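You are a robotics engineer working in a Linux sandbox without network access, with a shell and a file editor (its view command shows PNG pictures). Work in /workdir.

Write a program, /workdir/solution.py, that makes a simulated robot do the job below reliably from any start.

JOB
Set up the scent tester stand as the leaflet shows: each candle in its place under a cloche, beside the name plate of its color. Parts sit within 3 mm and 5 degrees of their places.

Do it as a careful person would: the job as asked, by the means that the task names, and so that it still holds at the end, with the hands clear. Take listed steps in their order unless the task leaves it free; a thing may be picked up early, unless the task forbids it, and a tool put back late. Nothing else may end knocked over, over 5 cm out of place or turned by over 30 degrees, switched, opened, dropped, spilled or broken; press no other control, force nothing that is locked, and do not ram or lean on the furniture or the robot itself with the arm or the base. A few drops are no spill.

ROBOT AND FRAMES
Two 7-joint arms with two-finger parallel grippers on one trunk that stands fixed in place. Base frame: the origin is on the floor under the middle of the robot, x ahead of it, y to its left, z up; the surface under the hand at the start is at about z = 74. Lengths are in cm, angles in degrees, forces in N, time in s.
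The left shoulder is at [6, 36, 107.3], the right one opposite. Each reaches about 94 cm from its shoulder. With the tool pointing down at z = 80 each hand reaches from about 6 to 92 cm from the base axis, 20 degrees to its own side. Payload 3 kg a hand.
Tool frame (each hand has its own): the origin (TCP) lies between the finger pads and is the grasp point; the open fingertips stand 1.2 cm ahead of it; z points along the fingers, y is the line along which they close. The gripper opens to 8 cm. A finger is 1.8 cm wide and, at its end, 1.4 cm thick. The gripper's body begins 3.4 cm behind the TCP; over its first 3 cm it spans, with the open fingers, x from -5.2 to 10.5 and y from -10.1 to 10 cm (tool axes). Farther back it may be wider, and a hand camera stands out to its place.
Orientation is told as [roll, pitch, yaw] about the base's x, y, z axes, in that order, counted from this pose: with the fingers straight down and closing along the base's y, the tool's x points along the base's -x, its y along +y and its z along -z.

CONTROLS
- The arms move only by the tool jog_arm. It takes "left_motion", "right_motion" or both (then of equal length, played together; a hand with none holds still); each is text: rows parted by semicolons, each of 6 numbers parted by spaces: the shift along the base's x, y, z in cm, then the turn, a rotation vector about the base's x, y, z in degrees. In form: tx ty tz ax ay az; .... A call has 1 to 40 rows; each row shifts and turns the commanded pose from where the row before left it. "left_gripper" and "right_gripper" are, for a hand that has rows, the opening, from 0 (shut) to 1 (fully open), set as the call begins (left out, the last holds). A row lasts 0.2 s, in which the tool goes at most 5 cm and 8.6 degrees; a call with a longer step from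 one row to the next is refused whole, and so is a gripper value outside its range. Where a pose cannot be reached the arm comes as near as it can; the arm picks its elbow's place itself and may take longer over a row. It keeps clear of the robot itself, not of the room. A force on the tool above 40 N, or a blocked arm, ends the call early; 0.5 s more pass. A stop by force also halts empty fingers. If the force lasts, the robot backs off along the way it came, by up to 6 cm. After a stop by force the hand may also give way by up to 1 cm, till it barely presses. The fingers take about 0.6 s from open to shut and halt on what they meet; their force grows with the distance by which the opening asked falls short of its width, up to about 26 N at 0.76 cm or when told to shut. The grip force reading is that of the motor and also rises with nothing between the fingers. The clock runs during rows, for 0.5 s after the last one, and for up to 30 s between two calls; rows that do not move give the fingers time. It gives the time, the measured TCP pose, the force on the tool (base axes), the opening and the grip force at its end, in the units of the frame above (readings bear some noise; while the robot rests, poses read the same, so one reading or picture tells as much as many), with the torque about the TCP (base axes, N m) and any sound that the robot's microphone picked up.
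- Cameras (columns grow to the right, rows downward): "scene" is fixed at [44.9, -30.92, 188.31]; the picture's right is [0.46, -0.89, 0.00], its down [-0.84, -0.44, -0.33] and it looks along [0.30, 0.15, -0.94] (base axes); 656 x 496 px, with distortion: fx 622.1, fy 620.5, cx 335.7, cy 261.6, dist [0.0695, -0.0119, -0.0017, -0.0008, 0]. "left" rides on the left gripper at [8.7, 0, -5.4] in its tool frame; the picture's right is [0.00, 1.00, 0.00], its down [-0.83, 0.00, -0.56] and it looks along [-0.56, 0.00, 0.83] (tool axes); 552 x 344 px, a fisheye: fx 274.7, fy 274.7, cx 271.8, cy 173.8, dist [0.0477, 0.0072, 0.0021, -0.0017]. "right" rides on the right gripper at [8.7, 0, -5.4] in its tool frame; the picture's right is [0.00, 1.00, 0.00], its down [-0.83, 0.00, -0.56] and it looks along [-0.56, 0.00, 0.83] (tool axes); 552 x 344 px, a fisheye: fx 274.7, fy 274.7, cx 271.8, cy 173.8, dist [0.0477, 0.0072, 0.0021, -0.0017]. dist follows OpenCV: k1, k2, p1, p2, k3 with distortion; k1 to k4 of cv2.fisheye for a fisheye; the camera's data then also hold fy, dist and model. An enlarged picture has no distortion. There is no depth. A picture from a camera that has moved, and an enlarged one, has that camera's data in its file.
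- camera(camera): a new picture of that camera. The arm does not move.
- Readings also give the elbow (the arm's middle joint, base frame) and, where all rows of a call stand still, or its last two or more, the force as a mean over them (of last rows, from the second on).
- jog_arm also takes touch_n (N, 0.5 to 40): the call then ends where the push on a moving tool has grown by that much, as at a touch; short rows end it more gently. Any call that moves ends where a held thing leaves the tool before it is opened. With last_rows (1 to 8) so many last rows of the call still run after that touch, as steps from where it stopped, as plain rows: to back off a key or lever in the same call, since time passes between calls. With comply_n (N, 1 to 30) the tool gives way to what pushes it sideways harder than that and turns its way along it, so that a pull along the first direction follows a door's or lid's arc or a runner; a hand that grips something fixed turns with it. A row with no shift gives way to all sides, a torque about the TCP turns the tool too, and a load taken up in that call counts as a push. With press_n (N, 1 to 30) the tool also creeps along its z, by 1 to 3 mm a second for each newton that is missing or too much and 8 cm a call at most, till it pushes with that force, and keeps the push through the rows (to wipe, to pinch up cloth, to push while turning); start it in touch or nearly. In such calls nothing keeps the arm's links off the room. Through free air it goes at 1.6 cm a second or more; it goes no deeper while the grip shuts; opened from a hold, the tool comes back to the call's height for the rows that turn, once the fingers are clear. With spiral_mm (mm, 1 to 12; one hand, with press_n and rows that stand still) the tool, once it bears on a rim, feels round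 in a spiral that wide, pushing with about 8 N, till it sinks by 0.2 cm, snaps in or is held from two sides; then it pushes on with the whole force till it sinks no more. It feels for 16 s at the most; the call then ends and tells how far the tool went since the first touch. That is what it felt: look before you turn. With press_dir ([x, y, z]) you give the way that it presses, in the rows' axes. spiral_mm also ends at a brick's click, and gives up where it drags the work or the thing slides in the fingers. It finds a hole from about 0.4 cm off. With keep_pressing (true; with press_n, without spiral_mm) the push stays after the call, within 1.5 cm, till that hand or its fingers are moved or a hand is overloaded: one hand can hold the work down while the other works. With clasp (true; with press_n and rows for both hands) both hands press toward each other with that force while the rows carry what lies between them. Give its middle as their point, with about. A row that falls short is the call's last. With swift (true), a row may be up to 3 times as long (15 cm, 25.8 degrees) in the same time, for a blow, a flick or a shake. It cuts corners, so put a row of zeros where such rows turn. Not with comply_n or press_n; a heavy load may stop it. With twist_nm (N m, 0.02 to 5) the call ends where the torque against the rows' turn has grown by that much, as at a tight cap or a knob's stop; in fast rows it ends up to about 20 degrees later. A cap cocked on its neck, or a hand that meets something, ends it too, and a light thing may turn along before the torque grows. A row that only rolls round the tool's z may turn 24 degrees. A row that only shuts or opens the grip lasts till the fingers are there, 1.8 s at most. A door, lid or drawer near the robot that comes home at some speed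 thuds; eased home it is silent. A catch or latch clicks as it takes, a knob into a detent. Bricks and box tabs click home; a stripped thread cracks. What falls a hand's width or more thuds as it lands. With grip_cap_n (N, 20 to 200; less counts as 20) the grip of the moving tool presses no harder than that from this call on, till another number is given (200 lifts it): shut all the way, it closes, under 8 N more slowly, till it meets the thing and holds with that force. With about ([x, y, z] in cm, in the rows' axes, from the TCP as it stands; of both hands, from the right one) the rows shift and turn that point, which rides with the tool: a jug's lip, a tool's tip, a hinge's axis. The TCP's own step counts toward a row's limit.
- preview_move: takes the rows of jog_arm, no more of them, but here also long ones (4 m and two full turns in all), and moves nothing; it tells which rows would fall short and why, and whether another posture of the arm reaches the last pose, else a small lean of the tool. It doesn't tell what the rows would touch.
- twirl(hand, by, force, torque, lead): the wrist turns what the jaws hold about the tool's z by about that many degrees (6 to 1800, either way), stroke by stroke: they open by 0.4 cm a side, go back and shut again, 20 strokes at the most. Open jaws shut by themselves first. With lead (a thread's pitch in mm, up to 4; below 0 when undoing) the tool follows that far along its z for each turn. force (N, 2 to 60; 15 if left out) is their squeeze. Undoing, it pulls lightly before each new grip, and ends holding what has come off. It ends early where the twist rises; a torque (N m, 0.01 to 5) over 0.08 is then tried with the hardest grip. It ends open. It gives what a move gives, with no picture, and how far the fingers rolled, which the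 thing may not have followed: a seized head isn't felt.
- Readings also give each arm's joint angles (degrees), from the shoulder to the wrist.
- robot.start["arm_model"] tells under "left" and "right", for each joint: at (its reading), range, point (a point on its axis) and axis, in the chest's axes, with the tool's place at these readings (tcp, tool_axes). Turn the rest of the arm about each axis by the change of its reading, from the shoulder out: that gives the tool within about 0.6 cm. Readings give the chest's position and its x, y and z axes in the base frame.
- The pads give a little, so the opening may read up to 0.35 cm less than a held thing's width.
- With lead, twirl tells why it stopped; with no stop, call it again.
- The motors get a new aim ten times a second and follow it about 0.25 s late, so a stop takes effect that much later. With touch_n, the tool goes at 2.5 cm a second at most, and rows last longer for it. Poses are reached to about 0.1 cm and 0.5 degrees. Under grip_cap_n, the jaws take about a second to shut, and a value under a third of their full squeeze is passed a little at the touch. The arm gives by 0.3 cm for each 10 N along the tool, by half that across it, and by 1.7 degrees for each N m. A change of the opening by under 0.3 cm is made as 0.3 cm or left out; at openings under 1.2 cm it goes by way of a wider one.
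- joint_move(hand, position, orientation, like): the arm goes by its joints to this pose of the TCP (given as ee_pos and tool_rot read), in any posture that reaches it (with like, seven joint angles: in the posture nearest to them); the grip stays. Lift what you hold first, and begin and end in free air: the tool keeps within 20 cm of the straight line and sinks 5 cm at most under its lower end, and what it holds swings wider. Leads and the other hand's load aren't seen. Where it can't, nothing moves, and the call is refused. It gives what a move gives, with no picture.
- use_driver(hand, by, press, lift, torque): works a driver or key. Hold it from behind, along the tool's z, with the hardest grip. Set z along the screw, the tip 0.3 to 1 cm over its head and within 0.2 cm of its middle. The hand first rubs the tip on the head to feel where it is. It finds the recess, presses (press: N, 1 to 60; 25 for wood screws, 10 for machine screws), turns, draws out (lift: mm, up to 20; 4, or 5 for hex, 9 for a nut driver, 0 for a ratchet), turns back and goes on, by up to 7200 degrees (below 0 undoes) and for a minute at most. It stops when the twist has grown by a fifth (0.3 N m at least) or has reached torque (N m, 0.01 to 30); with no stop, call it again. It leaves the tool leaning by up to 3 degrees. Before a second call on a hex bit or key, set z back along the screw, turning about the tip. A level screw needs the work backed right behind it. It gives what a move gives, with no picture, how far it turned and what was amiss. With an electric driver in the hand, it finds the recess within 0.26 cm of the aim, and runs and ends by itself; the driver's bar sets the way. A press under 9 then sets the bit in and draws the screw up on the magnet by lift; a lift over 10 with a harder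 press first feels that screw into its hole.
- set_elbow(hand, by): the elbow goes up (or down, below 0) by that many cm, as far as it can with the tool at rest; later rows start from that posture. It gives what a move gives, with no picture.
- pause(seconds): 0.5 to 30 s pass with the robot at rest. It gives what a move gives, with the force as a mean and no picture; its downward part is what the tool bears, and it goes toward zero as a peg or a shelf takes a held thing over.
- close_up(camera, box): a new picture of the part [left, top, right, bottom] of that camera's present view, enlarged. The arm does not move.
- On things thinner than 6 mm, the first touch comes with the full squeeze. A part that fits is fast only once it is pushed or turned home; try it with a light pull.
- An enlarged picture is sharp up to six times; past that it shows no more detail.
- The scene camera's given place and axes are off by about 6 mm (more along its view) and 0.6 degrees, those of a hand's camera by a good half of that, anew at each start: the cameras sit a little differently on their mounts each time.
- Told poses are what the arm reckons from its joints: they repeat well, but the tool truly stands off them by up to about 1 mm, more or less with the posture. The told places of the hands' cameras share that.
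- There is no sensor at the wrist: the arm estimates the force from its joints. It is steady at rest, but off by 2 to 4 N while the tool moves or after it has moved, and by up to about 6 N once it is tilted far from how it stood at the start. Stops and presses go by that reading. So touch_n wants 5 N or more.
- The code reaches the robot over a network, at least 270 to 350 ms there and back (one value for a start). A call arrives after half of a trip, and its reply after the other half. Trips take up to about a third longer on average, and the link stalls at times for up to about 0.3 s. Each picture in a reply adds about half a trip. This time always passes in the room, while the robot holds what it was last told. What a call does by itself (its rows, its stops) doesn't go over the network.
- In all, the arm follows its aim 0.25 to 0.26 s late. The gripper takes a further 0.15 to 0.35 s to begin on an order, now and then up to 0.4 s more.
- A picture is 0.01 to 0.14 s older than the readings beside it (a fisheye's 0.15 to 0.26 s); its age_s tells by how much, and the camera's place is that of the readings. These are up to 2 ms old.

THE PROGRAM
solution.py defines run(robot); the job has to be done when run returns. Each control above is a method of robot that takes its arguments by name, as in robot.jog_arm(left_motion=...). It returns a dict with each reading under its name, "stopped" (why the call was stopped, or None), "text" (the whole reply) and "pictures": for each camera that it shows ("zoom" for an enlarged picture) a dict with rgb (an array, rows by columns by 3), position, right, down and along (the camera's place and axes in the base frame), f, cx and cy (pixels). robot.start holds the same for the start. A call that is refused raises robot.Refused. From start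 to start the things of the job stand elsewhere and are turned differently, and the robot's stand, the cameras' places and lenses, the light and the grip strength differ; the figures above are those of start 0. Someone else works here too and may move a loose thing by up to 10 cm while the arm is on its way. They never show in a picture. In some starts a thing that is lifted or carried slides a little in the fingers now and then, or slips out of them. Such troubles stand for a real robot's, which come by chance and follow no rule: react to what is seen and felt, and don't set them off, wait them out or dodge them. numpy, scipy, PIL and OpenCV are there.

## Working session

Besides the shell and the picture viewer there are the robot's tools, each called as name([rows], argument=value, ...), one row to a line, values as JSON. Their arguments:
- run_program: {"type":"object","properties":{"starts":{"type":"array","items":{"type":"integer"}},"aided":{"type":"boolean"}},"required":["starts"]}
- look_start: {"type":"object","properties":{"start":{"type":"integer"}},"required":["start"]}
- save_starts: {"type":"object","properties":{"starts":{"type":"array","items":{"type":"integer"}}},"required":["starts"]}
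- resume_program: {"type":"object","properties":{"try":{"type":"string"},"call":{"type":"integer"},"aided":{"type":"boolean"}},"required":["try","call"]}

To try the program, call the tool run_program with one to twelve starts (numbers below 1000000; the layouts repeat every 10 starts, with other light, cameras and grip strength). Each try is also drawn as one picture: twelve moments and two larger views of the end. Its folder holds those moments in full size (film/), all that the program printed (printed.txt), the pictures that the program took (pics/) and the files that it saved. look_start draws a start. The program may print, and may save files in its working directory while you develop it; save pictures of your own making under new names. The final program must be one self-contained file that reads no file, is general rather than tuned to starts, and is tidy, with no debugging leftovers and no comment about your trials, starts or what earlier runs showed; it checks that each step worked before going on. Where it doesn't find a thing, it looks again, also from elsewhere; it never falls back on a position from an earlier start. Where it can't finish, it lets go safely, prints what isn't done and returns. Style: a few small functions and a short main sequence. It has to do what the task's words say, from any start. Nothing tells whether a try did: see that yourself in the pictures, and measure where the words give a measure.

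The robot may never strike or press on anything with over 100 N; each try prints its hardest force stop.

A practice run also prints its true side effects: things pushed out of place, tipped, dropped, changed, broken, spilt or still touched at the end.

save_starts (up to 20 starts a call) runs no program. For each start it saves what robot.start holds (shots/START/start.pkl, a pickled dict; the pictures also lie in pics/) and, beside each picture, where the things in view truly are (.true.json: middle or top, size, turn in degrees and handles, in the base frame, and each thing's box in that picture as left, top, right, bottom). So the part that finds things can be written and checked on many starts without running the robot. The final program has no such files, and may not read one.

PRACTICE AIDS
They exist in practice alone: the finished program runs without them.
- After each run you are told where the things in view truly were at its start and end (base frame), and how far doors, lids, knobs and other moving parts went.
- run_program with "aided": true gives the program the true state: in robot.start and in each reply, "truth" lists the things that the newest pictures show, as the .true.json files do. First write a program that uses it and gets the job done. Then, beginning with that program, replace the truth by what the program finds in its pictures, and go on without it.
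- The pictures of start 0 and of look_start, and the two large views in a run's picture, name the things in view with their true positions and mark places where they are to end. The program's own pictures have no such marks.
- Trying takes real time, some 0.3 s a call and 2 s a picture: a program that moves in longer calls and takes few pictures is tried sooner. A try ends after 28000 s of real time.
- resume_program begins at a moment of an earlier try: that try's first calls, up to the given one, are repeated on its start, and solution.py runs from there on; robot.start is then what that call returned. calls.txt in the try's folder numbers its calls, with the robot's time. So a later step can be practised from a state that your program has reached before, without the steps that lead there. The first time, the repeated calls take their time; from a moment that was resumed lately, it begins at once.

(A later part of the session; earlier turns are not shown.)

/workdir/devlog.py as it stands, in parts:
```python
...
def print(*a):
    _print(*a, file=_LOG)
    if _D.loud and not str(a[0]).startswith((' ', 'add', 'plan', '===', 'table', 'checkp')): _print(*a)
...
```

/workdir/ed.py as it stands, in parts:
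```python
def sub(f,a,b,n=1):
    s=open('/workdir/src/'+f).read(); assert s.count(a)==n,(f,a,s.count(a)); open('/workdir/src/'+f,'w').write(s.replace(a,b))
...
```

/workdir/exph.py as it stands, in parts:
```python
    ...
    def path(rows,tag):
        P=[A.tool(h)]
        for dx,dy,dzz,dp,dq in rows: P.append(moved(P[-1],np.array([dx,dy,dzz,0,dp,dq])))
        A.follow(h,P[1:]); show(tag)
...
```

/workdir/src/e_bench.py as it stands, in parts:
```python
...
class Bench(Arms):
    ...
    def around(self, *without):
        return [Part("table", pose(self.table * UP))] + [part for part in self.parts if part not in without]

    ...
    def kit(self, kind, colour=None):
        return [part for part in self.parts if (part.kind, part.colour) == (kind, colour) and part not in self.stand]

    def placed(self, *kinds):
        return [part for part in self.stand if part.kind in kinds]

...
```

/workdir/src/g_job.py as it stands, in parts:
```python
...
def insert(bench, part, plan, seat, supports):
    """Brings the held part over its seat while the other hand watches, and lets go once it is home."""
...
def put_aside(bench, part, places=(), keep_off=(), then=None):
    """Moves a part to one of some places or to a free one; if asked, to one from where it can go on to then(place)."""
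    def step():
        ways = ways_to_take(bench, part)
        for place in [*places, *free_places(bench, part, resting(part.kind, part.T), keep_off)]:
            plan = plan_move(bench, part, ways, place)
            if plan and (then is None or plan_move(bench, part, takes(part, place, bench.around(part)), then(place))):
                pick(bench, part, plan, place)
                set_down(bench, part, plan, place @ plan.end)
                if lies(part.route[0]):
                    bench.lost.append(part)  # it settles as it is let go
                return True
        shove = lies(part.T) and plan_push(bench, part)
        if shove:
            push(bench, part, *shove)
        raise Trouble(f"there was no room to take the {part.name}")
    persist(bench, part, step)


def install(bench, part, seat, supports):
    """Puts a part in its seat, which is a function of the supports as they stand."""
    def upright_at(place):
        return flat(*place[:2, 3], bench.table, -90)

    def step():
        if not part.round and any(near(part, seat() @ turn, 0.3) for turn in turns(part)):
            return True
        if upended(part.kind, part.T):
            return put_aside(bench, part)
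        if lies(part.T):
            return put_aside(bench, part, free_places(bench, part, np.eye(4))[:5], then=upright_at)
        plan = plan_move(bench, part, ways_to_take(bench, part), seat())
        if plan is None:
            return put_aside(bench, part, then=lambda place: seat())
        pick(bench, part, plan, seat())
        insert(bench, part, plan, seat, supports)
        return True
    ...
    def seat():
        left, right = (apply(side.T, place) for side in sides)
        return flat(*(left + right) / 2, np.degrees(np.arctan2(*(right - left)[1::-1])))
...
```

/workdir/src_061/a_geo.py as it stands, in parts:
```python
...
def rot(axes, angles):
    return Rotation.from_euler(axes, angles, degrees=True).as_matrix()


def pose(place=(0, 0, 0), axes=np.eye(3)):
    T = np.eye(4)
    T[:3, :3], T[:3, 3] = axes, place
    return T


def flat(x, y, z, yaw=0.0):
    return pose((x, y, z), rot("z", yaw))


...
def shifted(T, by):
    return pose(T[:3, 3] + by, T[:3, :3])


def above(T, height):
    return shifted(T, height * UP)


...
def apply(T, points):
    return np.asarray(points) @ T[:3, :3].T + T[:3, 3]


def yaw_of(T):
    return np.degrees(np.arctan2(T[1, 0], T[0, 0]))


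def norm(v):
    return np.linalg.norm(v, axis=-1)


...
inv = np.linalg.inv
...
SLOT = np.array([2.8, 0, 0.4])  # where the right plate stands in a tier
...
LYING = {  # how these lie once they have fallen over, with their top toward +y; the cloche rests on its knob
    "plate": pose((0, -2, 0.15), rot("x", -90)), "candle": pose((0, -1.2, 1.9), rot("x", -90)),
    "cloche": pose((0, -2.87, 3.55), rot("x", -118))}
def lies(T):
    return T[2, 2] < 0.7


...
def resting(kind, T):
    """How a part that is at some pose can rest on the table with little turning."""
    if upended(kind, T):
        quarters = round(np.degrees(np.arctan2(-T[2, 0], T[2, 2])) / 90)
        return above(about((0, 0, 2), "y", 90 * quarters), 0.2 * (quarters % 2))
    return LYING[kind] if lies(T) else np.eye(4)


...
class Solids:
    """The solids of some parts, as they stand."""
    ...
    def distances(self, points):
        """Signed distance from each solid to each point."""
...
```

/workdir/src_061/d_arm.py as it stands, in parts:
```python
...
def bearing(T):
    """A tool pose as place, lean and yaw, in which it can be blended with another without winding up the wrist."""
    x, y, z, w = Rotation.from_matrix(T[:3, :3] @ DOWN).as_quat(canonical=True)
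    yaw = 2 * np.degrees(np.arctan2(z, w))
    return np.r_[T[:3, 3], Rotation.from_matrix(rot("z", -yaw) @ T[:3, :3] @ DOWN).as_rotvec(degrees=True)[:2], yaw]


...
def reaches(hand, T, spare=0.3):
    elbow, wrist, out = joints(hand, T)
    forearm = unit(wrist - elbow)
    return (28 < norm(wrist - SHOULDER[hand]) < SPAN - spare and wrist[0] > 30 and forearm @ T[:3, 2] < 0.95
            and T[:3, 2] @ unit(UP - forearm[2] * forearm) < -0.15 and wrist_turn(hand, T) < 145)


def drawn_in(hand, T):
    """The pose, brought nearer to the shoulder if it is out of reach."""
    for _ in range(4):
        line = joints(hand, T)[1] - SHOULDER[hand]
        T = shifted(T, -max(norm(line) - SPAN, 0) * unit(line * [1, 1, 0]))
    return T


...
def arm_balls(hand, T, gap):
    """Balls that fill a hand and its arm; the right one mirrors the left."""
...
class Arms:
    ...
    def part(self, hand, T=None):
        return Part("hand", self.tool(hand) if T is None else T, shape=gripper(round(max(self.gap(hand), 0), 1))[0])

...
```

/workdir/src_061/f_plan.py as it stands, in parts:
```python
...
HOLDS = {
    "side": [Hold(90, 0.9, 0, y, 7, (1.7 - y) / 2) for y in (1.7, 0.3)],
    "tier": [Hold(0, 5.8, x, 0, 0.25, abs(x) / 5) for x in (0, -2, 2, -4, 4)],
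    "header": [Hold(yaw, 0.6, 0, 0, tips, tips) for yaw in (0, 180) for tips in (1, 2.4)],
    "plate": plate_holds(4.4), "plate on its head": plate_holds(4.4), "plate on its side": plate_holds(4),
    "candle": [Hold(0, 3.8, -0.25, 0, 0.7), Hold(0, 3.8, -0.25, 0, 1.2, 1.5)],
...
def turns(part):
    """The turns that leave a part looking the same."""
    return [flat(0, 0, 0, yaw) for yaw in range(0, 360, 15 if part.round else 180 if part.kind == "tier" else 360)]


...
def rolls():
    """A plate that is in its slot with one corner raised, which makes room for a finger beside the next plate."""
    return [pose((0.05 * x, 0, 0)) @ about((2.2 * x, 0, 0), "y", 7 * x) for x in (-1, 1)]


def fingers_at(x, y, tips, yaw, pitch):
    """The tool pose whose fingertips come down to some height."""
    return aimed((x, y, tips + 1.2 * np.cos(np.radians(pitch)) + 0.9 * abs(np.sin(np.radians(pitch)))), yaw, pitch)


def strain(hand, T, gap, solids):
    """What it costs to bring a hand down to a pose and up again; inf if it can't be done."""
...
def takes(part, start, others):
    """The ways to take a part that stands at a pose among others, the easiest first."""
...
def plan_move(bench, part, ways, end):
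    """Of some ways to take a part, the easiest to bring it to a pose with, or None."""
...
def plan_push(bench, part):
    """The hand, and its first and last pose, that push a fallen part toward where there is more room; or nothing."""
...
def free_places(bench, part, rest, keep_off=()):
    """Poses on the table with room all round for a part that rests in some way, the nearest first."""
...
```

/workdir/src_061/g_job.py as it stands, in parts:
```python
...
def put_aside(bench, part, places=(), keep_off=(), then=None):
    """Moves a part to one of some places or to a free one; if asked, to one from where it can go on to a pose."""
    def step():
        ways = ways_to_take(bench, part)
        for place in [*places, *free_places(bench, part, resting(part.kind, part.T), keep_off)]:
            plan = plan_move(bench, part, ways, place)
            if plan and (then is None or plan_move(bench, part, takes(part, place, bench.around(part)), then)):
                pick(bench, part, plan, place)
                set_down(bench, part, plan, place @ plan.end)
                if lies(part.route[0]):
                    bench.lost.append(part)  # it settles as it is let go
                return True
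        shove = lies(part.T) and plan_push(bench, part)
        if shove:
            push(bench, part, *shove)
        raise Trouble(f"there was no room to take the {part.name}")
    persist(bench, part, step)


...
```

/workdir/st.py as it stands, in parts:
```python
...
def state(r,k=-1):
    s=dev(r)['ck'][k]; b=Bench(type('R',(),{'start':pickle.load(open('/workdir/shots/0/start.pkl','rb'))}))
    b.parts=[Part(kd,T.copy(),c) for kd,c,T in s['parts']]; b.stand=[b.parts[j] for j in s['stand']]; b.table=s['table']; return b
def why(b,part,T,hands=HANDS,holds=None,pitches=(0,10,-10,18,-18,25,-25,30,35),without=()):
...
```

```bash
cd /workdir && cat > t40.py <<'EOF'
from st import *
import time
def P(v): return pose(v[:3],rot('xyz',v[3:]))
def up(b): return lambda place: flat(*place[:2,3],b.table,-90)
def attempt(b,p,places,then):
    ways=takes(p,p.T,b.around(p)); print(' ways',len(ways), ways and (ways[0].hand,ways[0].hold[:5]))
    for i,place in enumerate([*places,*free_places(b,p,resting(p.kind,p.T))]):
        plan=plan_move(b,p,ways,place)
        if plan and plan_move(b,p,takes(p,place,b.around(p)),then(place)):
            print(' ->',i,place[:3,3].round(1),'lies' if lies(place) else 'up',plan.hand,round(plan.cost,1)); return place
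    print(' none'); r=plan_push(b,p); print(' push',r and (r[0],bearing(r[1]).round(1),r[2][:3,3].round(1)))
for v in ([79.28,4.96,75.49,-89,0.17,-88.42],[79.09,3.85,75.5,-89.76,0.8,-96.7]):
    b=state('049_start284'); p=b.kit('plate','purple')[0]; p.T=P(v); t=time.time()
    for _ in range(2):
        pl=attempt(b,p,free_places(b,p,np.eye(4))[:5],up(b))
        if pl is None or not lies(pl): break
        p.T=pl
    print(time.time()-t)
b=state('049_start285'); p=min(b.kit('cloche'),key=lambda p:norm(p.T[:2,3]-[64,-29])); 
for d in ([0,0,0],[3.6,-.8,0]):
    p.T=shifted(P([79.69,-25.85,77.52,-118.08,0.77,107.67]),d); t=time.time(); attempt(b,p,free_places(b,p,np.eye(4))[:5],up(b)); print(time.time()-t)
print([(q.name,q.T[:2,3].round(1)) for q in b.parts if q not in b.stand[3:]])
b=state('049_start282',6); h=b.kit('header')[0]; print(h.T[:3,3],yaw_of(h.T),[(q.name,q.T[:3,3].round(1)) for q in b.parts if norm(q.T[:2,3]-h.T[:2,3])<22])
why(b,h,h.T,pitches=(0,10,-10))
EOF
python t40.py
```

```text
 ways 25 ('left', (180, 4, 0, 0, 0.08))
 none
 push ('left', array([ 82.8,   9.3,  76.7,  -0. , -15. ,   1.6]), array([83. ,  4.3, 76.7]))
93.33136773109436
 ways 2 ('left', (0, 4, -2, 0, 0.08))
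 none
 push []
33.764524698257446
 ways 0 []
 none
 push ('right', array([ 72.3, -26. ,  75.3,  -0. , -30. ,  77.7]), array([ 77.2, -27. ,  75.3]))
3.98166823387146
 ways 0 []
 none
 push ('right', array([ 75.9, -26.8,  75.3,  -0. , -30. ,  77.7]), array([ 80.8, -27.8,  75.3]))
3.9381935596466064
[('base', array([66.8, -9.2])), ('header rack', array([90.4, -9.1])), ('side', array([69.3,  2.7])), ('side', array([ 68.8, -21.3])), ('side rack', array([ 75.3, -47.5])), ('plate rack', array([81.9, 13.8])), ('cup', array([ 71. , -61.1])), ('cloche', array([ 83.3, -26.6])), ('cloche', array([ 61., -41.])), ('cloche', array([ 85.4, -37.3]))]
[56.481 -9.287 75.539] -89.5446636850459 [('base', array([65.5, -8.3, 74. ])), ('tier', array([62.8, -8.4, 78.5])), ('tier', array([69.5, -8.1, 83.2])), ('pink candle', array([56.5,  7.8, 74. ])), ('header', array([56.5, -9.3, 75.5])), ('side', array([66.9,  3.9, 74.6])), ('side', array([ 68.5, -20.1,  74.5]))]
left 0 1 0 [(-0.29, 'tier', 0, [0.6, 3.4, -1.9], -90)]
left 0 1 10 [(-0.28, 'tier', 0, [0.6, 3.4, -1.9], -90)]
left 0 1 -10 [(-0.22, 'tier', 0, [-0.6, 3.4, -1.9], -90)]
left 0 2.4 0 [(-0.13, 'tier', 0, [1.4, 9.3, -4.3], -90)]
left 0 2.4 10 [(-0.17, 'tier', 0, [1.4, 9.3, -4.3], -90)]
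left 0 2.4 -10 [(-0.09, 'tier', 0, [1.4, 9.3, -4.3], -90)]
left 180 1 0 [(-0.29, 'tier', 0, [-0.6, -3.4, -1.9], 90)]
left 180 1 10 [(-0.22, 'tier', 0, [0.6, -3.4, -1.9], 90)]
left 180 1 -10 [(-0.28, 'tier', 0, [-0.6, -3.4, -1.9], 90)]
left 180 2.4 0 [(-0.13, 'tier', 0, [-1.4, -9.3, -4.3], 90)]
left 180 2.4 10 [(-0.09, 'tier', 0, [-1.4, -9.3, -4.3], 90)]
left 180 2.4 -10 [(-0.17, 'tier', 0, [-1.4, -9.3, -4.3], 90)]
right 0 1 0 [(-0.29, 'tier', 0, [0.6, 3.4, -1.9], -90)]
right 0 1 10 [(-0.28, 'tier', 0, [0.6, 3.4, -1.9], -90)]
right 0 1 -10 [(-0.22, 'tier', 0, [-0.6, 3.4, -1.9], -90)]
right 0 2.4 0 [(-0.13, 'tier', 0, [1.4, 9.3, -4.3], -90)]
right 0 2.4 10 [(-0.17, 'tier', 0, [1.4, 9.3, -4.3], -90)]
right 0 2.4 -10 [(-0.09, 'tier', 0, [1.4, 9.3, -4.3], -90)]
right 180 1 0 [(-0.29, 'tier', 0, [-0.6, -3.4, -1.9], 90)]
right 180 1 10 [(-0.22, 'tier', 0, [0.6, -3.4, -1.9], 90)]
right 180 1 -10 [(-0.28, 'tier', 0, [-0.6, -3.4, -1.9], 90)]
right 180 2.4 0 [(-0.13, 'tier', 0, [-1.4, -9.3, -4.3], 90)]
right 180 2.4 10 [(-0.09, 'tier', 0, [-1.4, -9.3, -4.3], 90)]
right 180 2.4 -10 [(-0.17, 'tier', 0, [-1.4, -9.3, -4.3], 90)]
```

```bash
cd /workdir && cat > t41.py <<'EOF'
from st import *
import time
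def P(v): return pose(v[:3],rot('xyz',v[3:]))
b=state('049_start284'); p=b.kit('plate','purple')[0]; p.T=P([79.28,4.96,75.49,-89,0.17,-88.42])
print([(q.name,q.T[:2,3].round()) for q in b.parts if q not in b.stand[1:]])
ways=takes(p,p.T,b.around(p)); print([(w.hand[0],w.hold[:5],round(bearing(p.T@w.grip)[4])) for w in ways][:25])
fp=free_places(b,p,resting(p.kind,p.T)); print(len(fp),[ (*T[:2,3].round(),round(yaw_of(T))) for T in fp[:30]])
for place in [T for T in fp if abs(yaw_of(T)+90)<1][:8]:
    w=takes(p,place,b.around(p)); su=[x for x in w if x.hold.pitches==[-45,-49]]
    print(place[:2,3], bool(plan_move(b,p,ways,place)), len(su), bool(plan_move(b,p,su,flat(*place[:2,3],b.table,-90))))
EOF
python t41.py; grep -nE "measure|refit|=== " runs/049_start282/log.txt | sed -n 1,45p | cut -c1-175 | grep -E "===|base|header"
```

```text
[('base', array([ 67., -14.])), ('green candle', array([62., 12.])), ('purple candle', array([72., 13.])), ('pink candle', array([61.,  5.])), ('yellow candle', array([69.,  5.])), ('header rack', array([ 91., -14.])), ('side rack', array([ 75., -52.])), ('purple plate', array([79.,  5.])), ('pink plate', array([85., 12.])), ('yellow plate', array([79., 12.])), ('plate rack', array([82.,  9.])), ('cup', array([ 59., -54.])), ('cloche', array([ 64., -36.])), ('cloche', array([ 76., -41.])), ('cloche', array([ 74., -33.])), ('cloche', array([ 63., -43.]))]
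[('l', (180, 4, 0, 0, 0.08), 18), ('l', (0, 4, 0, 0, 0.08), -18), ('l', (90, 4.4, 0, 1, 0.08), -11), ('l', (180, 4, 0, 0, 0.08), 25), ('l', (0, 4, -1, 0, 0.08), -18), ('l', (180, 4, -1, 0, 0.08), 18), ('l', (0, 4, -2, 0, 0.08), -10), ('l', (0, 4, -1, 0, 0.08), -10), ('l', (180, 4, -2, 0, 0.08), 10), ('l', (180, 4, -1, 0, 0.08), 10), ('l', (0, 4, -1, 0, 0.08), -25), ('l', (0, 4, -1, 0, 0.08), -30), ('l', (180, 4, 1, 0, 0.08), 25), ('l', (0, 4, -2, 0, 0.08), -18), ('l', (90, 4.4, 0, 2, 0.08), -19), ('l', (180, 4, -1, 0, 0.08), 25), ('l', (180, 4, -2, 0, 0.08), 18), ('l', (180, 4, 1, 0, 0.08), 18), ('l', (0, 4, -2, 0, 0.08), -25), ('l', (0, 4, 1, 0, 0.08), -18), ('l', (0, 4, -1, 0, 0.08), -35), ('l', (180, 4, 2, 0, 0.08), 25), ('l', (0, 4, -2, 0, 0.08), -30), ('l', (180, 4, -2, 0, 0.08), 25), ('l', (0, 4, -2, 0, 0.08), -35)]
92 [(np.float64(77.0), np.float64(22.0), 0), (np.float64(75.0), np.float64(24.0), -90), (np.float64(71.0), np.float64(24.0), 0), (np.float64(69.0), np.float64(24.0), -90), (np.float64(65.0), np.float64(22.0), 0), (np.float64(65.0), np.float64(20.0), 0), (np.float64(69.0), np.float64(26.0), -90), (np.float64(65.0), np.float64(24.0), 0), (np.float64(62.0), np.float64(22.0), 0), (np.float64(66.0), np.float64(26.0), -90), (np.float64(69.0), np.float64(28.0), -90), (np.float64(65.0), np.float64(26.0), 0), (np.float64(68.0), np.float64(28.0), 0), (np.float64(72.0), np.float64(30.0), -90), (np.float64(74.0), np.float64(20.0), 0), (np.float64(77.0), np.float64(20.0), 0), (np.float64(60.0), np.float64(24.0), -90), (np.float64(62.0), np.float64(26.0), 0), (np.float64(68.0), np.float64(30.0), 0), (np.float64(59.0), np.float64(24.0), 180), (np.float64(71.0), np.float64(32.0), 0), (np.float64(62.0), np.float64(28.0), 180), (np.float64(69.0), np.float64(32.0), -90),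 (np.float64(59.0), np.float64(26.0), 180), (np.float64(57.0), np.float64(24.0), -90), (np.float64(63.0), np.float64(30.0), -90), (np.float64(66.0), np.float64(32.0), -90), (np.float64(62.0), np.float64(30.0), 180), (np.float64(57.0), np.float64(26.0), -90), (np.float64(57.0), np.float64(22.0), -90)]
[75.    23.921] True 0 False
[69.    23.921] True 0 False
[69.    25.921] True 0 False
[66.    25.921] True 0 False
[69.    27.921] True 0 False
[72.    29.921] True 0 False
[60.    23.921] True 4 False
[69.    31.921] True 0 False
1:=== step 0 survey  call 0 t=0 cpu=0
41:=== step 1 slide_base base call 35 t=86 cpu=134
57:  #51 f44 refit base at [ 75.56  -9.34  73.95   0.02  -0.13 -85.35] moved [ 0.04 -0.01  0.03] sh 0.75 dT=[ 0.06  0.06 -0.05] dyaw=-0.3 tilt=0
64:  #59 f47 refit base at [ 66.58  -9.21  73.94   0.02   0.01 -89.54] moved [-0.14  0.05  0.15] sh 0.82 dT=[-0.02  0.09 -0.06] dyaw=0.5 tilt=0
66:=== step 2 put_aside header call 59 t=193 cpu=137
69:  #61 f48 refit header at [ 90.97  -8.91  74.53  -0.04   0.01 -90.18] moved [-0.03  0.08 -0.07] sh 0.68 dT=[ 0.07  0.09 -0.07] dyaw=-0.2 tilt=0
82:  #74 f50 refit header at [ 90.93  -8.95  74.52  -0.03  -0.   -90.29] moved [-0.04 -0.03 -0.12] sh 0.82 dT=[ 0.03  0.05 -0.08] dyaw=-0.3 tilt=0
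83:  #74 f51 refit header at [ 56.48  -9.29  75.54   0.02   0.01 -89.54] moved [0. 0. 0.] sh 0.00
84:  #74 f52 refit header at [ 91.08  -8.96  74.49   2.16  -0.3  -90.51] moved [ 0.11 -0.05 -0.32] sh 0.85 dT=[ 0.09  0.05 -0.11] dyaw=-0.5 tilt=0
85:  #74 f53 refit header at [ 56.48  -9.29  75.54   0.02   0.01 -89.54] moved [0. 0. 0.] sh 0.00
90:  #76 f55 refit header at [ 90.93  -8.87  74.52  -0.03  -0.   -90.32] moved [ 0.    0.08 -0.03] sh 0.64 dT=[ 0.03  0.13 -0.08] dyaw=-0.3 tilt=0
95:  #82 f57 measure header at [ 90.84  -9.06  84.26  24.67   6.56 -91.07] moved [ 0.32 -0.19 -0.71 -2.33  0.15 -0.95] sh 0.65 gap 0.61 dT=[-1.22  0.42  2.73] dyaw=5.9 tilt=25
98:  #84 f58 measure header at [ 56.82  -8.91  80.65   0.16   2.76 -90.47] moved [ 0.07  0.47  0.83  5.69  0.   -0.07] sh 0.39 gap 0.79 dT=[-1.49  0.78  2.65] dyaw=7.5 tilt=12
101:=== step 3 install side call 88 t=293 cpu=151
133:=== step 4 install side call 116 t=362 cpu=152
163:=== step 5 install tier call 142 t=438 cpu=153
```

```bash
cd /workdir && cat > t41.py <<'EOF'
from st import *
import time
def P(v): return pose(v[:3],rot('xyz',v[3:]))
b=state('049_start284'); p=b.kit('plate','purple')[0]; p.T=P([79.28,4.96,75.49,-89,0.17,-88.42])
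for y in (24,40,-58):
  for x in (59,62,65,68):
    place=flat(x,y,b.table,-90)@LYING['plate']
    w=takes(p,place,b.around(p)); su=[x for x in w if x.hold.pitches==[-45,-49]]
    print(x,y,len(su),[X for X in range(59,80,3) if plan_move(b,p,su,flat(X,y,b.table,-90))])
print([T[:2,3] for T in free_places(b,p,np.eye(4))[:8]])
EOF
python t41.py
```

```text
59 24 4 []
62 24 4 []
65 24 3 []
68 24 0 []
59 40 4 []
62 40 4 []
65 40 4 []
68 40 1 []
59 -58 0 []
62 -58 0 []
65 -58 0 []
68 -58 0 []
[array([77.   , 23.921]), array([74.   , 25.921]), array([77.   , 27.921]), array([68.   , 25.921]), array([74.   , 29.921]), array([59.   , 21.921]), array([68.   , 29.921]), array([71.   , 31.921])]
```

```bash
cd /workdir && cat > t41.py <<'EOF'
from st import *
import time
def P(v): return pose(v[:3],rot('xyz',v[3:]))
b=state('049_start284'); p=b.kit('plate','purple')[0]; p.T=P([79.28,4.96,75.49,-89,0.17,-88.42])
S=Solids(b.around(p))
for lyaw in (-90,0,180):
  place=flat(62,40,b.table,lyaw)@LYING['plate']
  w=takes(p,place,b.around(p)); su=[x for x in w if x.hold.pitches==[-45,-49]]
  print(lyaw,len(su))
  for pl in su[:4]:
    print(' start',bearing(place@pl.grip).round())
    for X in (62,74):
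      T=flat(X,40,b.table,-90)@pl.grip; B=arm_balls(pl.hand,T,pl.gap); D=S.distances(B[:,:3])-B[:,3]; k,j=np.unravel_index(D.argmin(),D.shape)
      print('   ',X,bearing(T).round(1),reaches(pl.hand,T,.1),D.min().round(2),k,apply(inv(T),B[j,:3]).round(1),strain(pl.hand,T,pl.gap,S))
EOF
python t41.py; grep -l "t0 .* -4[5-9] " /dev/null; grep -h "plan .* plate.*(90.0, 4.4, 0.0, [01].0, 0.08" runs/04[789]_*/log.txt | grep -E "4[4-9]\.[0-9]* +[-0-9.]+\] tool1" | head -5 | cut -c1-230
```

```text
-90 4
 start [62. 40. 75. -0. 45.  0.]
    62 [ 60.6  40.   75.9   0.  -45.    0. ] False -2.44 0 [10.4 -0.6 -5.4] inf
    74 [ 72.6  40.   75.9   0.  -45.    0. ] False -2.44 0 [10.4 -0.6 -5.4] inf
 start [62. 40. 75.  0. 49.  0.]
    62 [ 60.6  40.   75.9   0.  -41.    0. ] False -1.65 0 [10.4 -0.6 -5.4] inf
    74 [ 72.6  40.   75.9   0.  -41.    0. ] False -1.65 0 [10.4 -0.6 -5.4] inf
 start [63. 40. 75. -0. 45.  0.]
    62 [ 60.6  40.   76.9   0.  -45.    0. ] False -1.44 0 [10.4 -0.6 -5.4] inf
    74 [ 72.6  40.   76.9   0.  -45.    0. ] False -1.44 0 [10.4 -0.6 -5.4] inf
 start [63. 40. 75.  0. 49.  0.]
    62 [ 60.6  40.   76.9   0.  -41.    0. ] False -0.65 0 [10.4 -0.6 -5.4] inf
    74 [ 72.6  40.   76.9   0.  -41.    0. ] False -0.65 0 [10.4 -0.6 -5.4] inf
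0 4
 start [62. 40. 75. -0. 45. 90.]
    62 [ 60.6  40.   75.9   0.  -45.    0. ] False -2.44 0 [10.4 -0.6 -5.4] inf
    74 [ 72.6  40.   75.9   0.  -45.    0. ] False -2.44 0 [10.4 -0.6 -5.4] inf
 start [62. 40. 75. -0. 49. 90.]
    62 [ 60.6  40.   75.9   0.  -41.    0. ] False -1.65 0 [10.4 -0.6 -5.4] inf
    74 [ 72.6  40.   75.9   0.  -41.    0. ] False -1.65 0 [10.4 -0.6 -5.4] inf
 start [62. 41. 75. -0. 45. 90.]
    62 [ 60.6  40.   76.9   0.  -45.    0. ] False -1.44 0 [10.4 -0.6 -5.4] inf
    74 [ 72.6  40.   76.9   0.  -45.    0. ] False -1.44 0 [10.4 -0.6 -5.4] inf
 start [62. 41. 75. -0. 49. 90.]
    62 [ 60.6  40.   76.9   0.  -41.    0. ] False -0.65 0 [10.4 -0.6 -5.4] inf
    74 [ 72.6  40.   76.9   0.  -41.    0. ] False -0.65 0 [10.4 -0.6 -5.4] inf
180 4
 start [ 62.  40.  75.  -0.  45. -90.]
    62 [ 60.6  40.   75.9   0.  -45.    0. ] False -2.44 0 [10.4 -0.6 -5.4] inf
    74 [ 72.6  40.   75.9   0.  -45.    0. ] False -2.44 0 [10.4 -0.6 -5.4] inf
 start [ 62.  40.  75.  -0.  49. -90.]
    62 [ 60.6  40.   75.9   0.  -41.    0. ] False -1.65 0 [10.4 -0.6 -5.4] inf
    74 [ 72.6  40.   75.9   0.  -41.    0. ] False -1.65 0 [10.4 -0.6 -5.4] inf
 start [ 62.  39.  75.  -0.  45. -90.]
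    62 [ 60.6  40.   76.9   0.  -45.    0. ] False -1.44 0 [10.4 -0.6 -5.4] inf
    74 [ 72.6  40.   76.9   0.  -45.    0. ] False -1.44 0 [10.4 -0.6 -5.4] inf
 start [ 62.  39.  75.  -0.  49. -90.]
    62 [ 60.6  40.   76.9   0.  -41.    0. ] False -0.65 0 [10.4 -0.6 -5.4] inf
    74 [ 72.6  40.   76.9   0.  -41.    0. ] False -0.65 0 [10.4 -0.6 -5.4] inf
plan pink plate ->[ 70.77 -17.03  83.69] left cost 5.43 (90.0, 4.4, 0.0, 1.0, 0.08, 1.0) tool0 [70.94 20.82 75.5  -0.09 45.8  89.86] tool1 [ 69.35 -16.99  86.69  -0.09 -45.07  -1.33] 0.1s
plan purple plate ->[63.96 -6.55 78.86] left cost 8.24 (90.0, 4.4, 0.0, 1.0, 0.08, 1.0) tool0 [ 68.93  21.    75.49  -0.13  46.48 -89.62] tool1 [ 62.48  -7.31  82.6   16.82 -44.86  -6.22] 0.1s
plan purple plate ->[63.96 -6.55 78.86] left cost 8.15 (90.0, 4.4, 0.0, 1.0, 0.08, 1.0) tool0 [68.09 27.59 75.59  0.28 44.37 90.15] tool1 [ 62.48  -7.31  82.6   16.82 -44.86  -6.22] 0.1s
plan purple plate ->[63.96 -6.55 78.86] left cost 8.25 (90.0, 4.4, 0.0, 1.0, 0.08, 1.0) tool0 [ 65.67   7.31  75.59  -0.51  44.31 -84.69] tool1 [ 62.48  -7.31  82.6   16.82 -44.86  -6.22] 0.1s
plan purple plate ->[63.96 -6.55 78.86] left cost 8.16 (90.0, 4.4, 0.0, 1.0, 0.08, 1.0) tool0 [67.89 25.42 75.58  0.03 44.35 90.75] tool1 [ 62.48  -7.31  82.6   16.82 -44.86  -6.22] 0.1s
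```

```bash
cd /workdir && for d in src_044 src_047 src_048 src_049; do echo == $d; sed -n '/^def install/,/persist(bench, part, step)/p' $d/g_job.py; done
```

```text
== src_044
def install(bench, part, seat, supports):
    """Puts a part in its seat, which is a function of the supports as they stand."""
    def step():
        if not part.round and any(near(part, seat() @ turn, 0.3) for turn in turns(part)):
            return True
        if part.round and lies(part.T):
            places = free_places(bench, part, np.eye(4))[:5]
            return put_aside(bench, part, places, then=places[0])
        plan = plan_move(bench, part, ways_to_take(bench, part), seat())
        if plan is None:
            return put_aside(bench, part, then=seat())
        pick(bench, part, plan, seat())
        insert(bench, part, plan, seat, supports)
        return True
    persist(bench, part, step)
== src_047
def install(bench, part, seat, supports):
    """Puts a part in its seat, which is a function of the supports as they stand."""
    def step():
        if not part.round and any(near(part, seat() @ turn, 0.3) for turn in turns(part)):
            return True
        if part.round and lies(part.T):
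            places = free_places(bench, part, np.eye(4))[:5]
            return put_aside(bench, part, places, then=places[0])
        plan = plan_move(bench, part, ways_to_take(bench, part), seat())
        if plan is None:
            return put_aside(bench, part, then=seat())
        pick(bench, part, plan, seat())
        insert(bench, part, plan, seat, supports)
        return True
    persist(bench, part, step)
== src_048
def install(bench, part, seat, supports):
    """Puts a part in its seat, which is a function of the supports as they stand."""
    def step():
        if not part.round and any(near(part, seat() @ turn, 0.3) for turn in turns(part)):
            return True
        if part.round and lies(part.T):
            places = free_places(bench, part, np.eye(4))[:5]
            return put_aside(bench, part, places, then=places[0])
        plan = plan_move(bench, part, ways_to_take(bench, part), seat())
        if plan is None:
            return put_aside(bench, part, then=None if posture(part.kind, part.T) == "upended plate" else seat())
        pick(bench, part, plan, seat())
        insert(bench, part, plan, seat, supports)
        return True
    persist(bench, part, step)
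== src_049
def install(bench, part, seat, supports):
    """Puts a part in its seat, which is a function of the supports as they stand."""
    def step():
        if not part.round and any(near(part, seat() @ turn, 0.3) for turn in turns(part)):
            return True
        if upended(part.kind, part.T):
            return put_aside(bench, part)
        if lies(part.T):
            places = free_places(bench, part, np.eye(4))[:5]
            return put_aside(bench, part, places, then=places[0])
        plan = plan_move(bench, part, ways_to_take(bench, part), seat())
        if plan is None:
            return put_aside(bench, part, then=seat())
        pick(bench, part, plan, seat())
        insert(bench, part, plan, seat, supports)
        return True
    persist(bench, part, step)
```

```bash
cd /workdir && cat > /tmp/e1.py <<'EOF'
import sys; sys.path.insert(0,'/workdir')
from ed import *
sub('g_job.py','go on to then(place)."""','go on to a pose."""')
sub('g_job.py','bench.around(part)), then(place))):','bench.around(part)), then)):')
sub('g_job.py','''        if lies(part.T):
            return put_aside(bench, part, free_places(bench, part, np.eye(4))[:5], then=upright_at)
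''','''        if part.round and lies(part.T):
            places = free_places(bench, part, np.eye(4))[:5]
            return put_aside(bench, part, places, then=places[0])
''')
sub('g_job.py','then=lambda place: seat())','then=seat())')
sub('g_job.py','''    def upright_at(place):
        return flat(*place[:2, 3], bench.table, -90)

''','')
EOF
python /tmp/e1.py; cat > t40.py <<'EOF'
from st import *
import time
def P(v): return pose(v[:3],rot('xyz',v[3:]))
def attempt(b,p,places,then):
    ways=takes(p,p.T,b.around(p)); print(' ways',len(ways), ways and (ways[0].hand,ways[0].hold[:5]))
    if not p.round and plan_move(b,p,ways,then): print(' direct'); return
    for i,place in enumerate([*places,*free_places(b,p,resting(p.kind,p.T))]):
        plan=plan_move(b,p,ways,place)
        if plan and plan_move(b,p,takes(p,place,b.around(p)),then):
            print(' ->',i,place[:3,3].round(1),'lies' if lies(place) else 'up',plan.hand,round(plan.cost,1)); return place
    print(' none'); r=plan_push(b,p); print(' push',r and (r[0],bearing(r[1]).round(1),r[2][:3,3].round(1)))
for v in ([79.28,4.96,75.49,-89,0.17,-88.42],[79.09,3.85,75.5,-89.76,0.8,-96.7]):
    b=state('049_start284'); p=b.kit('plate','purple')[0]; p.T=P(v); t=time.time(); low=b.placed('tier')[0]
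    attempt(b,p,[],low.T@pose(SLOT*[-1,1,1])); print(time.time()-t)
b=state('049_start285'); p=min(b.kit('cloche'),key=lambda p:norm(p.T[:2,3]-[64,-29])); 
for d in ([0,0,0],[3.6,-.8,0]):
    p.T=shifted(P([79.69,-25.85,77.52,-118.08,0.77,107.67]),d); print(apply(p.T,[[0,0,0],[0,0,6.5]]).round(1))
    for pitches in ((0,18,-18,32,-35,-57),):
      S=Solids(b.around(p)+[p]); own=[q for q in b.around(p)+[p] for _ in q.shape.solids]
      for hold in HOLDS['lying cloche']:
        for pitch in pitches:
          grip=inv(LYING['cloche'])@fingers_at(hold.x,hold.y,hold.tips,hold.yaw,pitch); res=[]
          for turn in turns(p):
            T=p.T@turn@grip
            if reaches('right',T,.1):
                w=[]
                for h in (0,1.5,4,8,12):
                    B=arm_balls('right',drawn_in('right',above(T,h)),5.62); D=S.distances(B[:,:3])-B[:,3]; k,j=np.unravel_index(D.argmin(),D.shape); w.append((round(float(D.min()),2),own[k].name,h,apply(inv(T),B[j,:3]).round().tolist(),bearing(T)[3:].round().tolist()))
                res.append(min(w))
          print(hold.yaw,pitch,sorted(res)[::-1][:1])
EOF
python t40.py
```

```text
 ways 25 ('left', (180, 4, 0, 0, 0.08))
 none
 push ('left', array([ 82.8,   9.3,  76.7,  -0. , -15. ,   1.6]), array([83. ,  4.3, 76.7]))
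91.75233745574951
 ways 2 ('left', (0, 4, -2, 0, 0.08))
 none
 push []
33.25793266296387
[[ 79.7 -25.8  77.5]
 [ 74.2 -27.6  74.5]]
90 0 [(-2.21, 'cloche', 0, [-0.0, 8.0, -10.0], [-38.0, 7.0, -140.0])]
90 18 []
90 -18 [(-1.67, 'cloche', 0, [1.0, 9.0, -8.0], [-39.0, 23.0, -147.0])]
90 32 []
90 -35 [(-4.27, 'table', 0, [-1.0, 9.0, -4.0], [-55.0, 38.0, -149.0])]
90 -57 []
270 0 [(-1.21, 'side', 0, [-1.0, 9.0, -6.0], [25.0, -3.0, 32.0])]
270 18 [(-1.22, 'tier', 0, [1.0, 9.0, -4.0], [26.0, -20.0, 28.0])]
270 -18 [(-1.02, 'header', 8, [4.0, 9.0, -15.0], [-1.0, 18.0, 18.0])]
270 32 [(-1.4, 'tier', 0, [0.0, 9.0, -4.0], [27.0, -33.0, 25.0])]
270 -35 []
270 -57 []
[[ 83.3 -26.6  77.5]
 [ 77.8 -28.4  74.5]]
90 0 []
90 18 []
90 -18 [(-2.4, 'cloche', 1.5, [-1.0, 8.0, -7.0], [-39.0, 23.0, -147.0])]
90 32 []
90 -35 [(-4.27, 'table', 0, [-1.0, 9.0, -4.0], [-55.0, 38.0, -149.0])]
90 -57 []
270 0 [(-0.49, 'header', 0, [7.0, 9.0, -21.0], [-1.0, -0.0, 18.0])]
270 18 [(-1.49, 'header', 4, [-1.0, 9.0, -14.0], [13.0, -19.0, 23.0])]
270 -18 []
270 32 [(-1.24, 'side', 0, [1.0, 9.0, -4.0], [13.0, -32.0, 21.0])]
270 -35 []
270 -57 []
```

```bash
cd /workdir && cat > t41.py <<'EOF'
from st import *
import time
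def P(v): return pose(v[:3],rot('xyz',v[3:]))
b=state('049_start284'); p=b.kit('plate','purple')[0]; p.T=P([79.28,4.96,75.49,-89,0.17,-88.42])
print([(q.name,q.T[:3,3].round(1)) for q in b.stand])
O=b.around(p); S=Solids(O); own=[q for q in O for _ in q.shape.solids]; seat=b.placed('tier')[0].T@pose(SLOT*[-1,1,1])
place=flat(62,40,b.table,-90)@LYING['plate']
su=[x for x in takes(p,place,O) if x.hold.pitches==[-45,-49]]
for pl in su[:4]:
    for turn in turns(p)+rolls():
      T=seat@turn@pl.grip; B=arm_balls(pl.hand,T,pl.gap-pl.hold.snug); D=S.distances(B[:,:3])-B[:,3]; k,j=np.unravel_index(D.argmin(),D.shape)
      print('   ',bearing(T).round(1),reaches(pl.hand,T,.1),D.min().round(2),own[k].name,apply(inv(T),B[j,:3]).round(1),strain(pl.hand,T,pl.gap,S))
EOF
python t41.py; diff <(sed -n '/^HOLDS/,/^PINCH/p' src_047/f_plan.py) <(sed -n '/^HOLDS/,/^PINCH/p' src/f_plan.py);  diff <(sed -n '/^def rolls/,/^def fingers/p' src_047/f_plan.py) <(sed -n '/^def rolls/,/^def fingers/p' src/f_plan.py); grep -h "plan purple plate.*(90.0, 4.4, 0.0, [01].0, 0.08.* 16.82" runs/04*/log.txt -l
```

```text
[('base', array([ 67. , -14.1,  73.9])), ('side', array([69.4, -2.1, 74.5])), ('side', array([ 68.9, -26.1,  74.4])), ('tier', array([ 64.2, -14.1,  78.4])), ('tier', array([ 70.9, -14.1,  83.2])), ('header', array([ 75.8, -14.2,  89.4])), ('green plate', array([ 64.2, -16.9,  78.8]))]
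    [ 62.9 -11.3  80.8   0.1 -45.1  -0.9] False -0.16 tier [ 0.6 -3.7  0.9] inf
    [ 62.9 -11.   81.1  -7.7 -44.9   2. ] False -0.36 tier [0.6 3.7 0.9] inf
    [ 62.9 -11.6  81.1   7.9 -44.9  -3.8] True -0.36 tier [ 0.6 -3.8  0.9] inf
    [ 62.9 -11.3  80.8   0.1 -41.1  -0.9] True -0.17 tier [0.6 2.9 0.9] inf
    [ 62.9 -11.   81.1  -7.5 -40.9   1.7] False -0.37 tier [0.6 3.8 0.9] inf
    [ 62.9 -11.6  81.1   7.7 -40.9  -3.5] True -0.37 tier [ 0.6 -3.7  0.9] inf
    [ 62.9 -11.3  81.8   0.1 -45.1  -0.9] True -0.1 green plate [-0.6 -3.7  0.9] inf
    [ 62.9 -10.9  82.1  -7.7 -44.9   2. ] False -0.08 green plate [-0.6 -3.8  0.9] inf
    [ 62.9 -11.7  82.1   7.9 -44.9  -3.8] True -0.1 green plate [-0.6 -3.3  0.9] inf
    [ 62.9 -11.3  81.8   0.1 -41.1  -0.9] True -0.1 green plate [-0.6 -3.8  0.9] inf
    [ 62.9 -10.9  82.1  -7.5 -40.9   1.7] False -0.08 green plate [-0.6 -3.7  0.9] inf
    [ 62.9 -11.7  82.1   7.7 -40.9  -3.5] True -0.1 green plate [-0.6 -3.3  0.9] inf
5,6c5
<     "plate": [Hold(yaw, width, 0, 0, tips, 1.5 * tips) for yaw, width in ((0, 0.3), (180, 0.3), (90, 4.4))
<               for tips in (1.1, 1.8, 2.4)],
---
>     "plate": plate_holds(4.4), "plate on its head": plate_holds(4.4), "plate on its side": plate_holds(4),
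10,13c9,12
<     # The first, slanting holds on a lying plate can bring it to its slot; the others can only turn it.
<     "lying plate": [Hold(90, 4.4, 0, y, 0.08, y, [-45, -49]) for y in (0, 1, 1.95)] + [
<         Hold(yaw, 4.4 if yaw % 180 else 4, x, y, 0.08, abs(x + y)) for yaw in (0, 90, 180, 270)
<         for x, y in ((0, 0), *([(0, -1), (0, 1)] if yaw % 180 else [(-1, 0), (1, 0)]))],
---
>     # The first, slanting holds on a lying plate can stand it up; the others can only move and turn it.
>     "lying plate": [Hold(90, 4.4, 0, y, 0.08, y, [-45, -49]) for y in (0, 1)] + [
>         Hold(yaw, 4.4 if yaw % 180 else 4, x, y, 0.08, abs(x + y)) for yaw in (0, 90, 180, 270) for off in (0, -1, 1, -2, 2)
>         for x, y in [(0, off) if yaw % 180 else (off, 0)]],
2,3c2,3
<     """A plate with one corner in its slot, from where it falls home. So a finger stays above the next plate."""
<     return [pose((-0.1 * x, 0, 0.3)) @ about((2.2 * x, 0, 0), "y", 15 * x) for x in (-1, 1)]
---
>     """A plate that is in its slot with one corner raised, which makes room for a finger beside the next plate."""
>     return [pose((0.05 * x, 0, 0)) @ about((2.2 * x, 0, 0), "y", 7 * x) for x in (-1, 1)]
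runs/048_start272/log.txt
```

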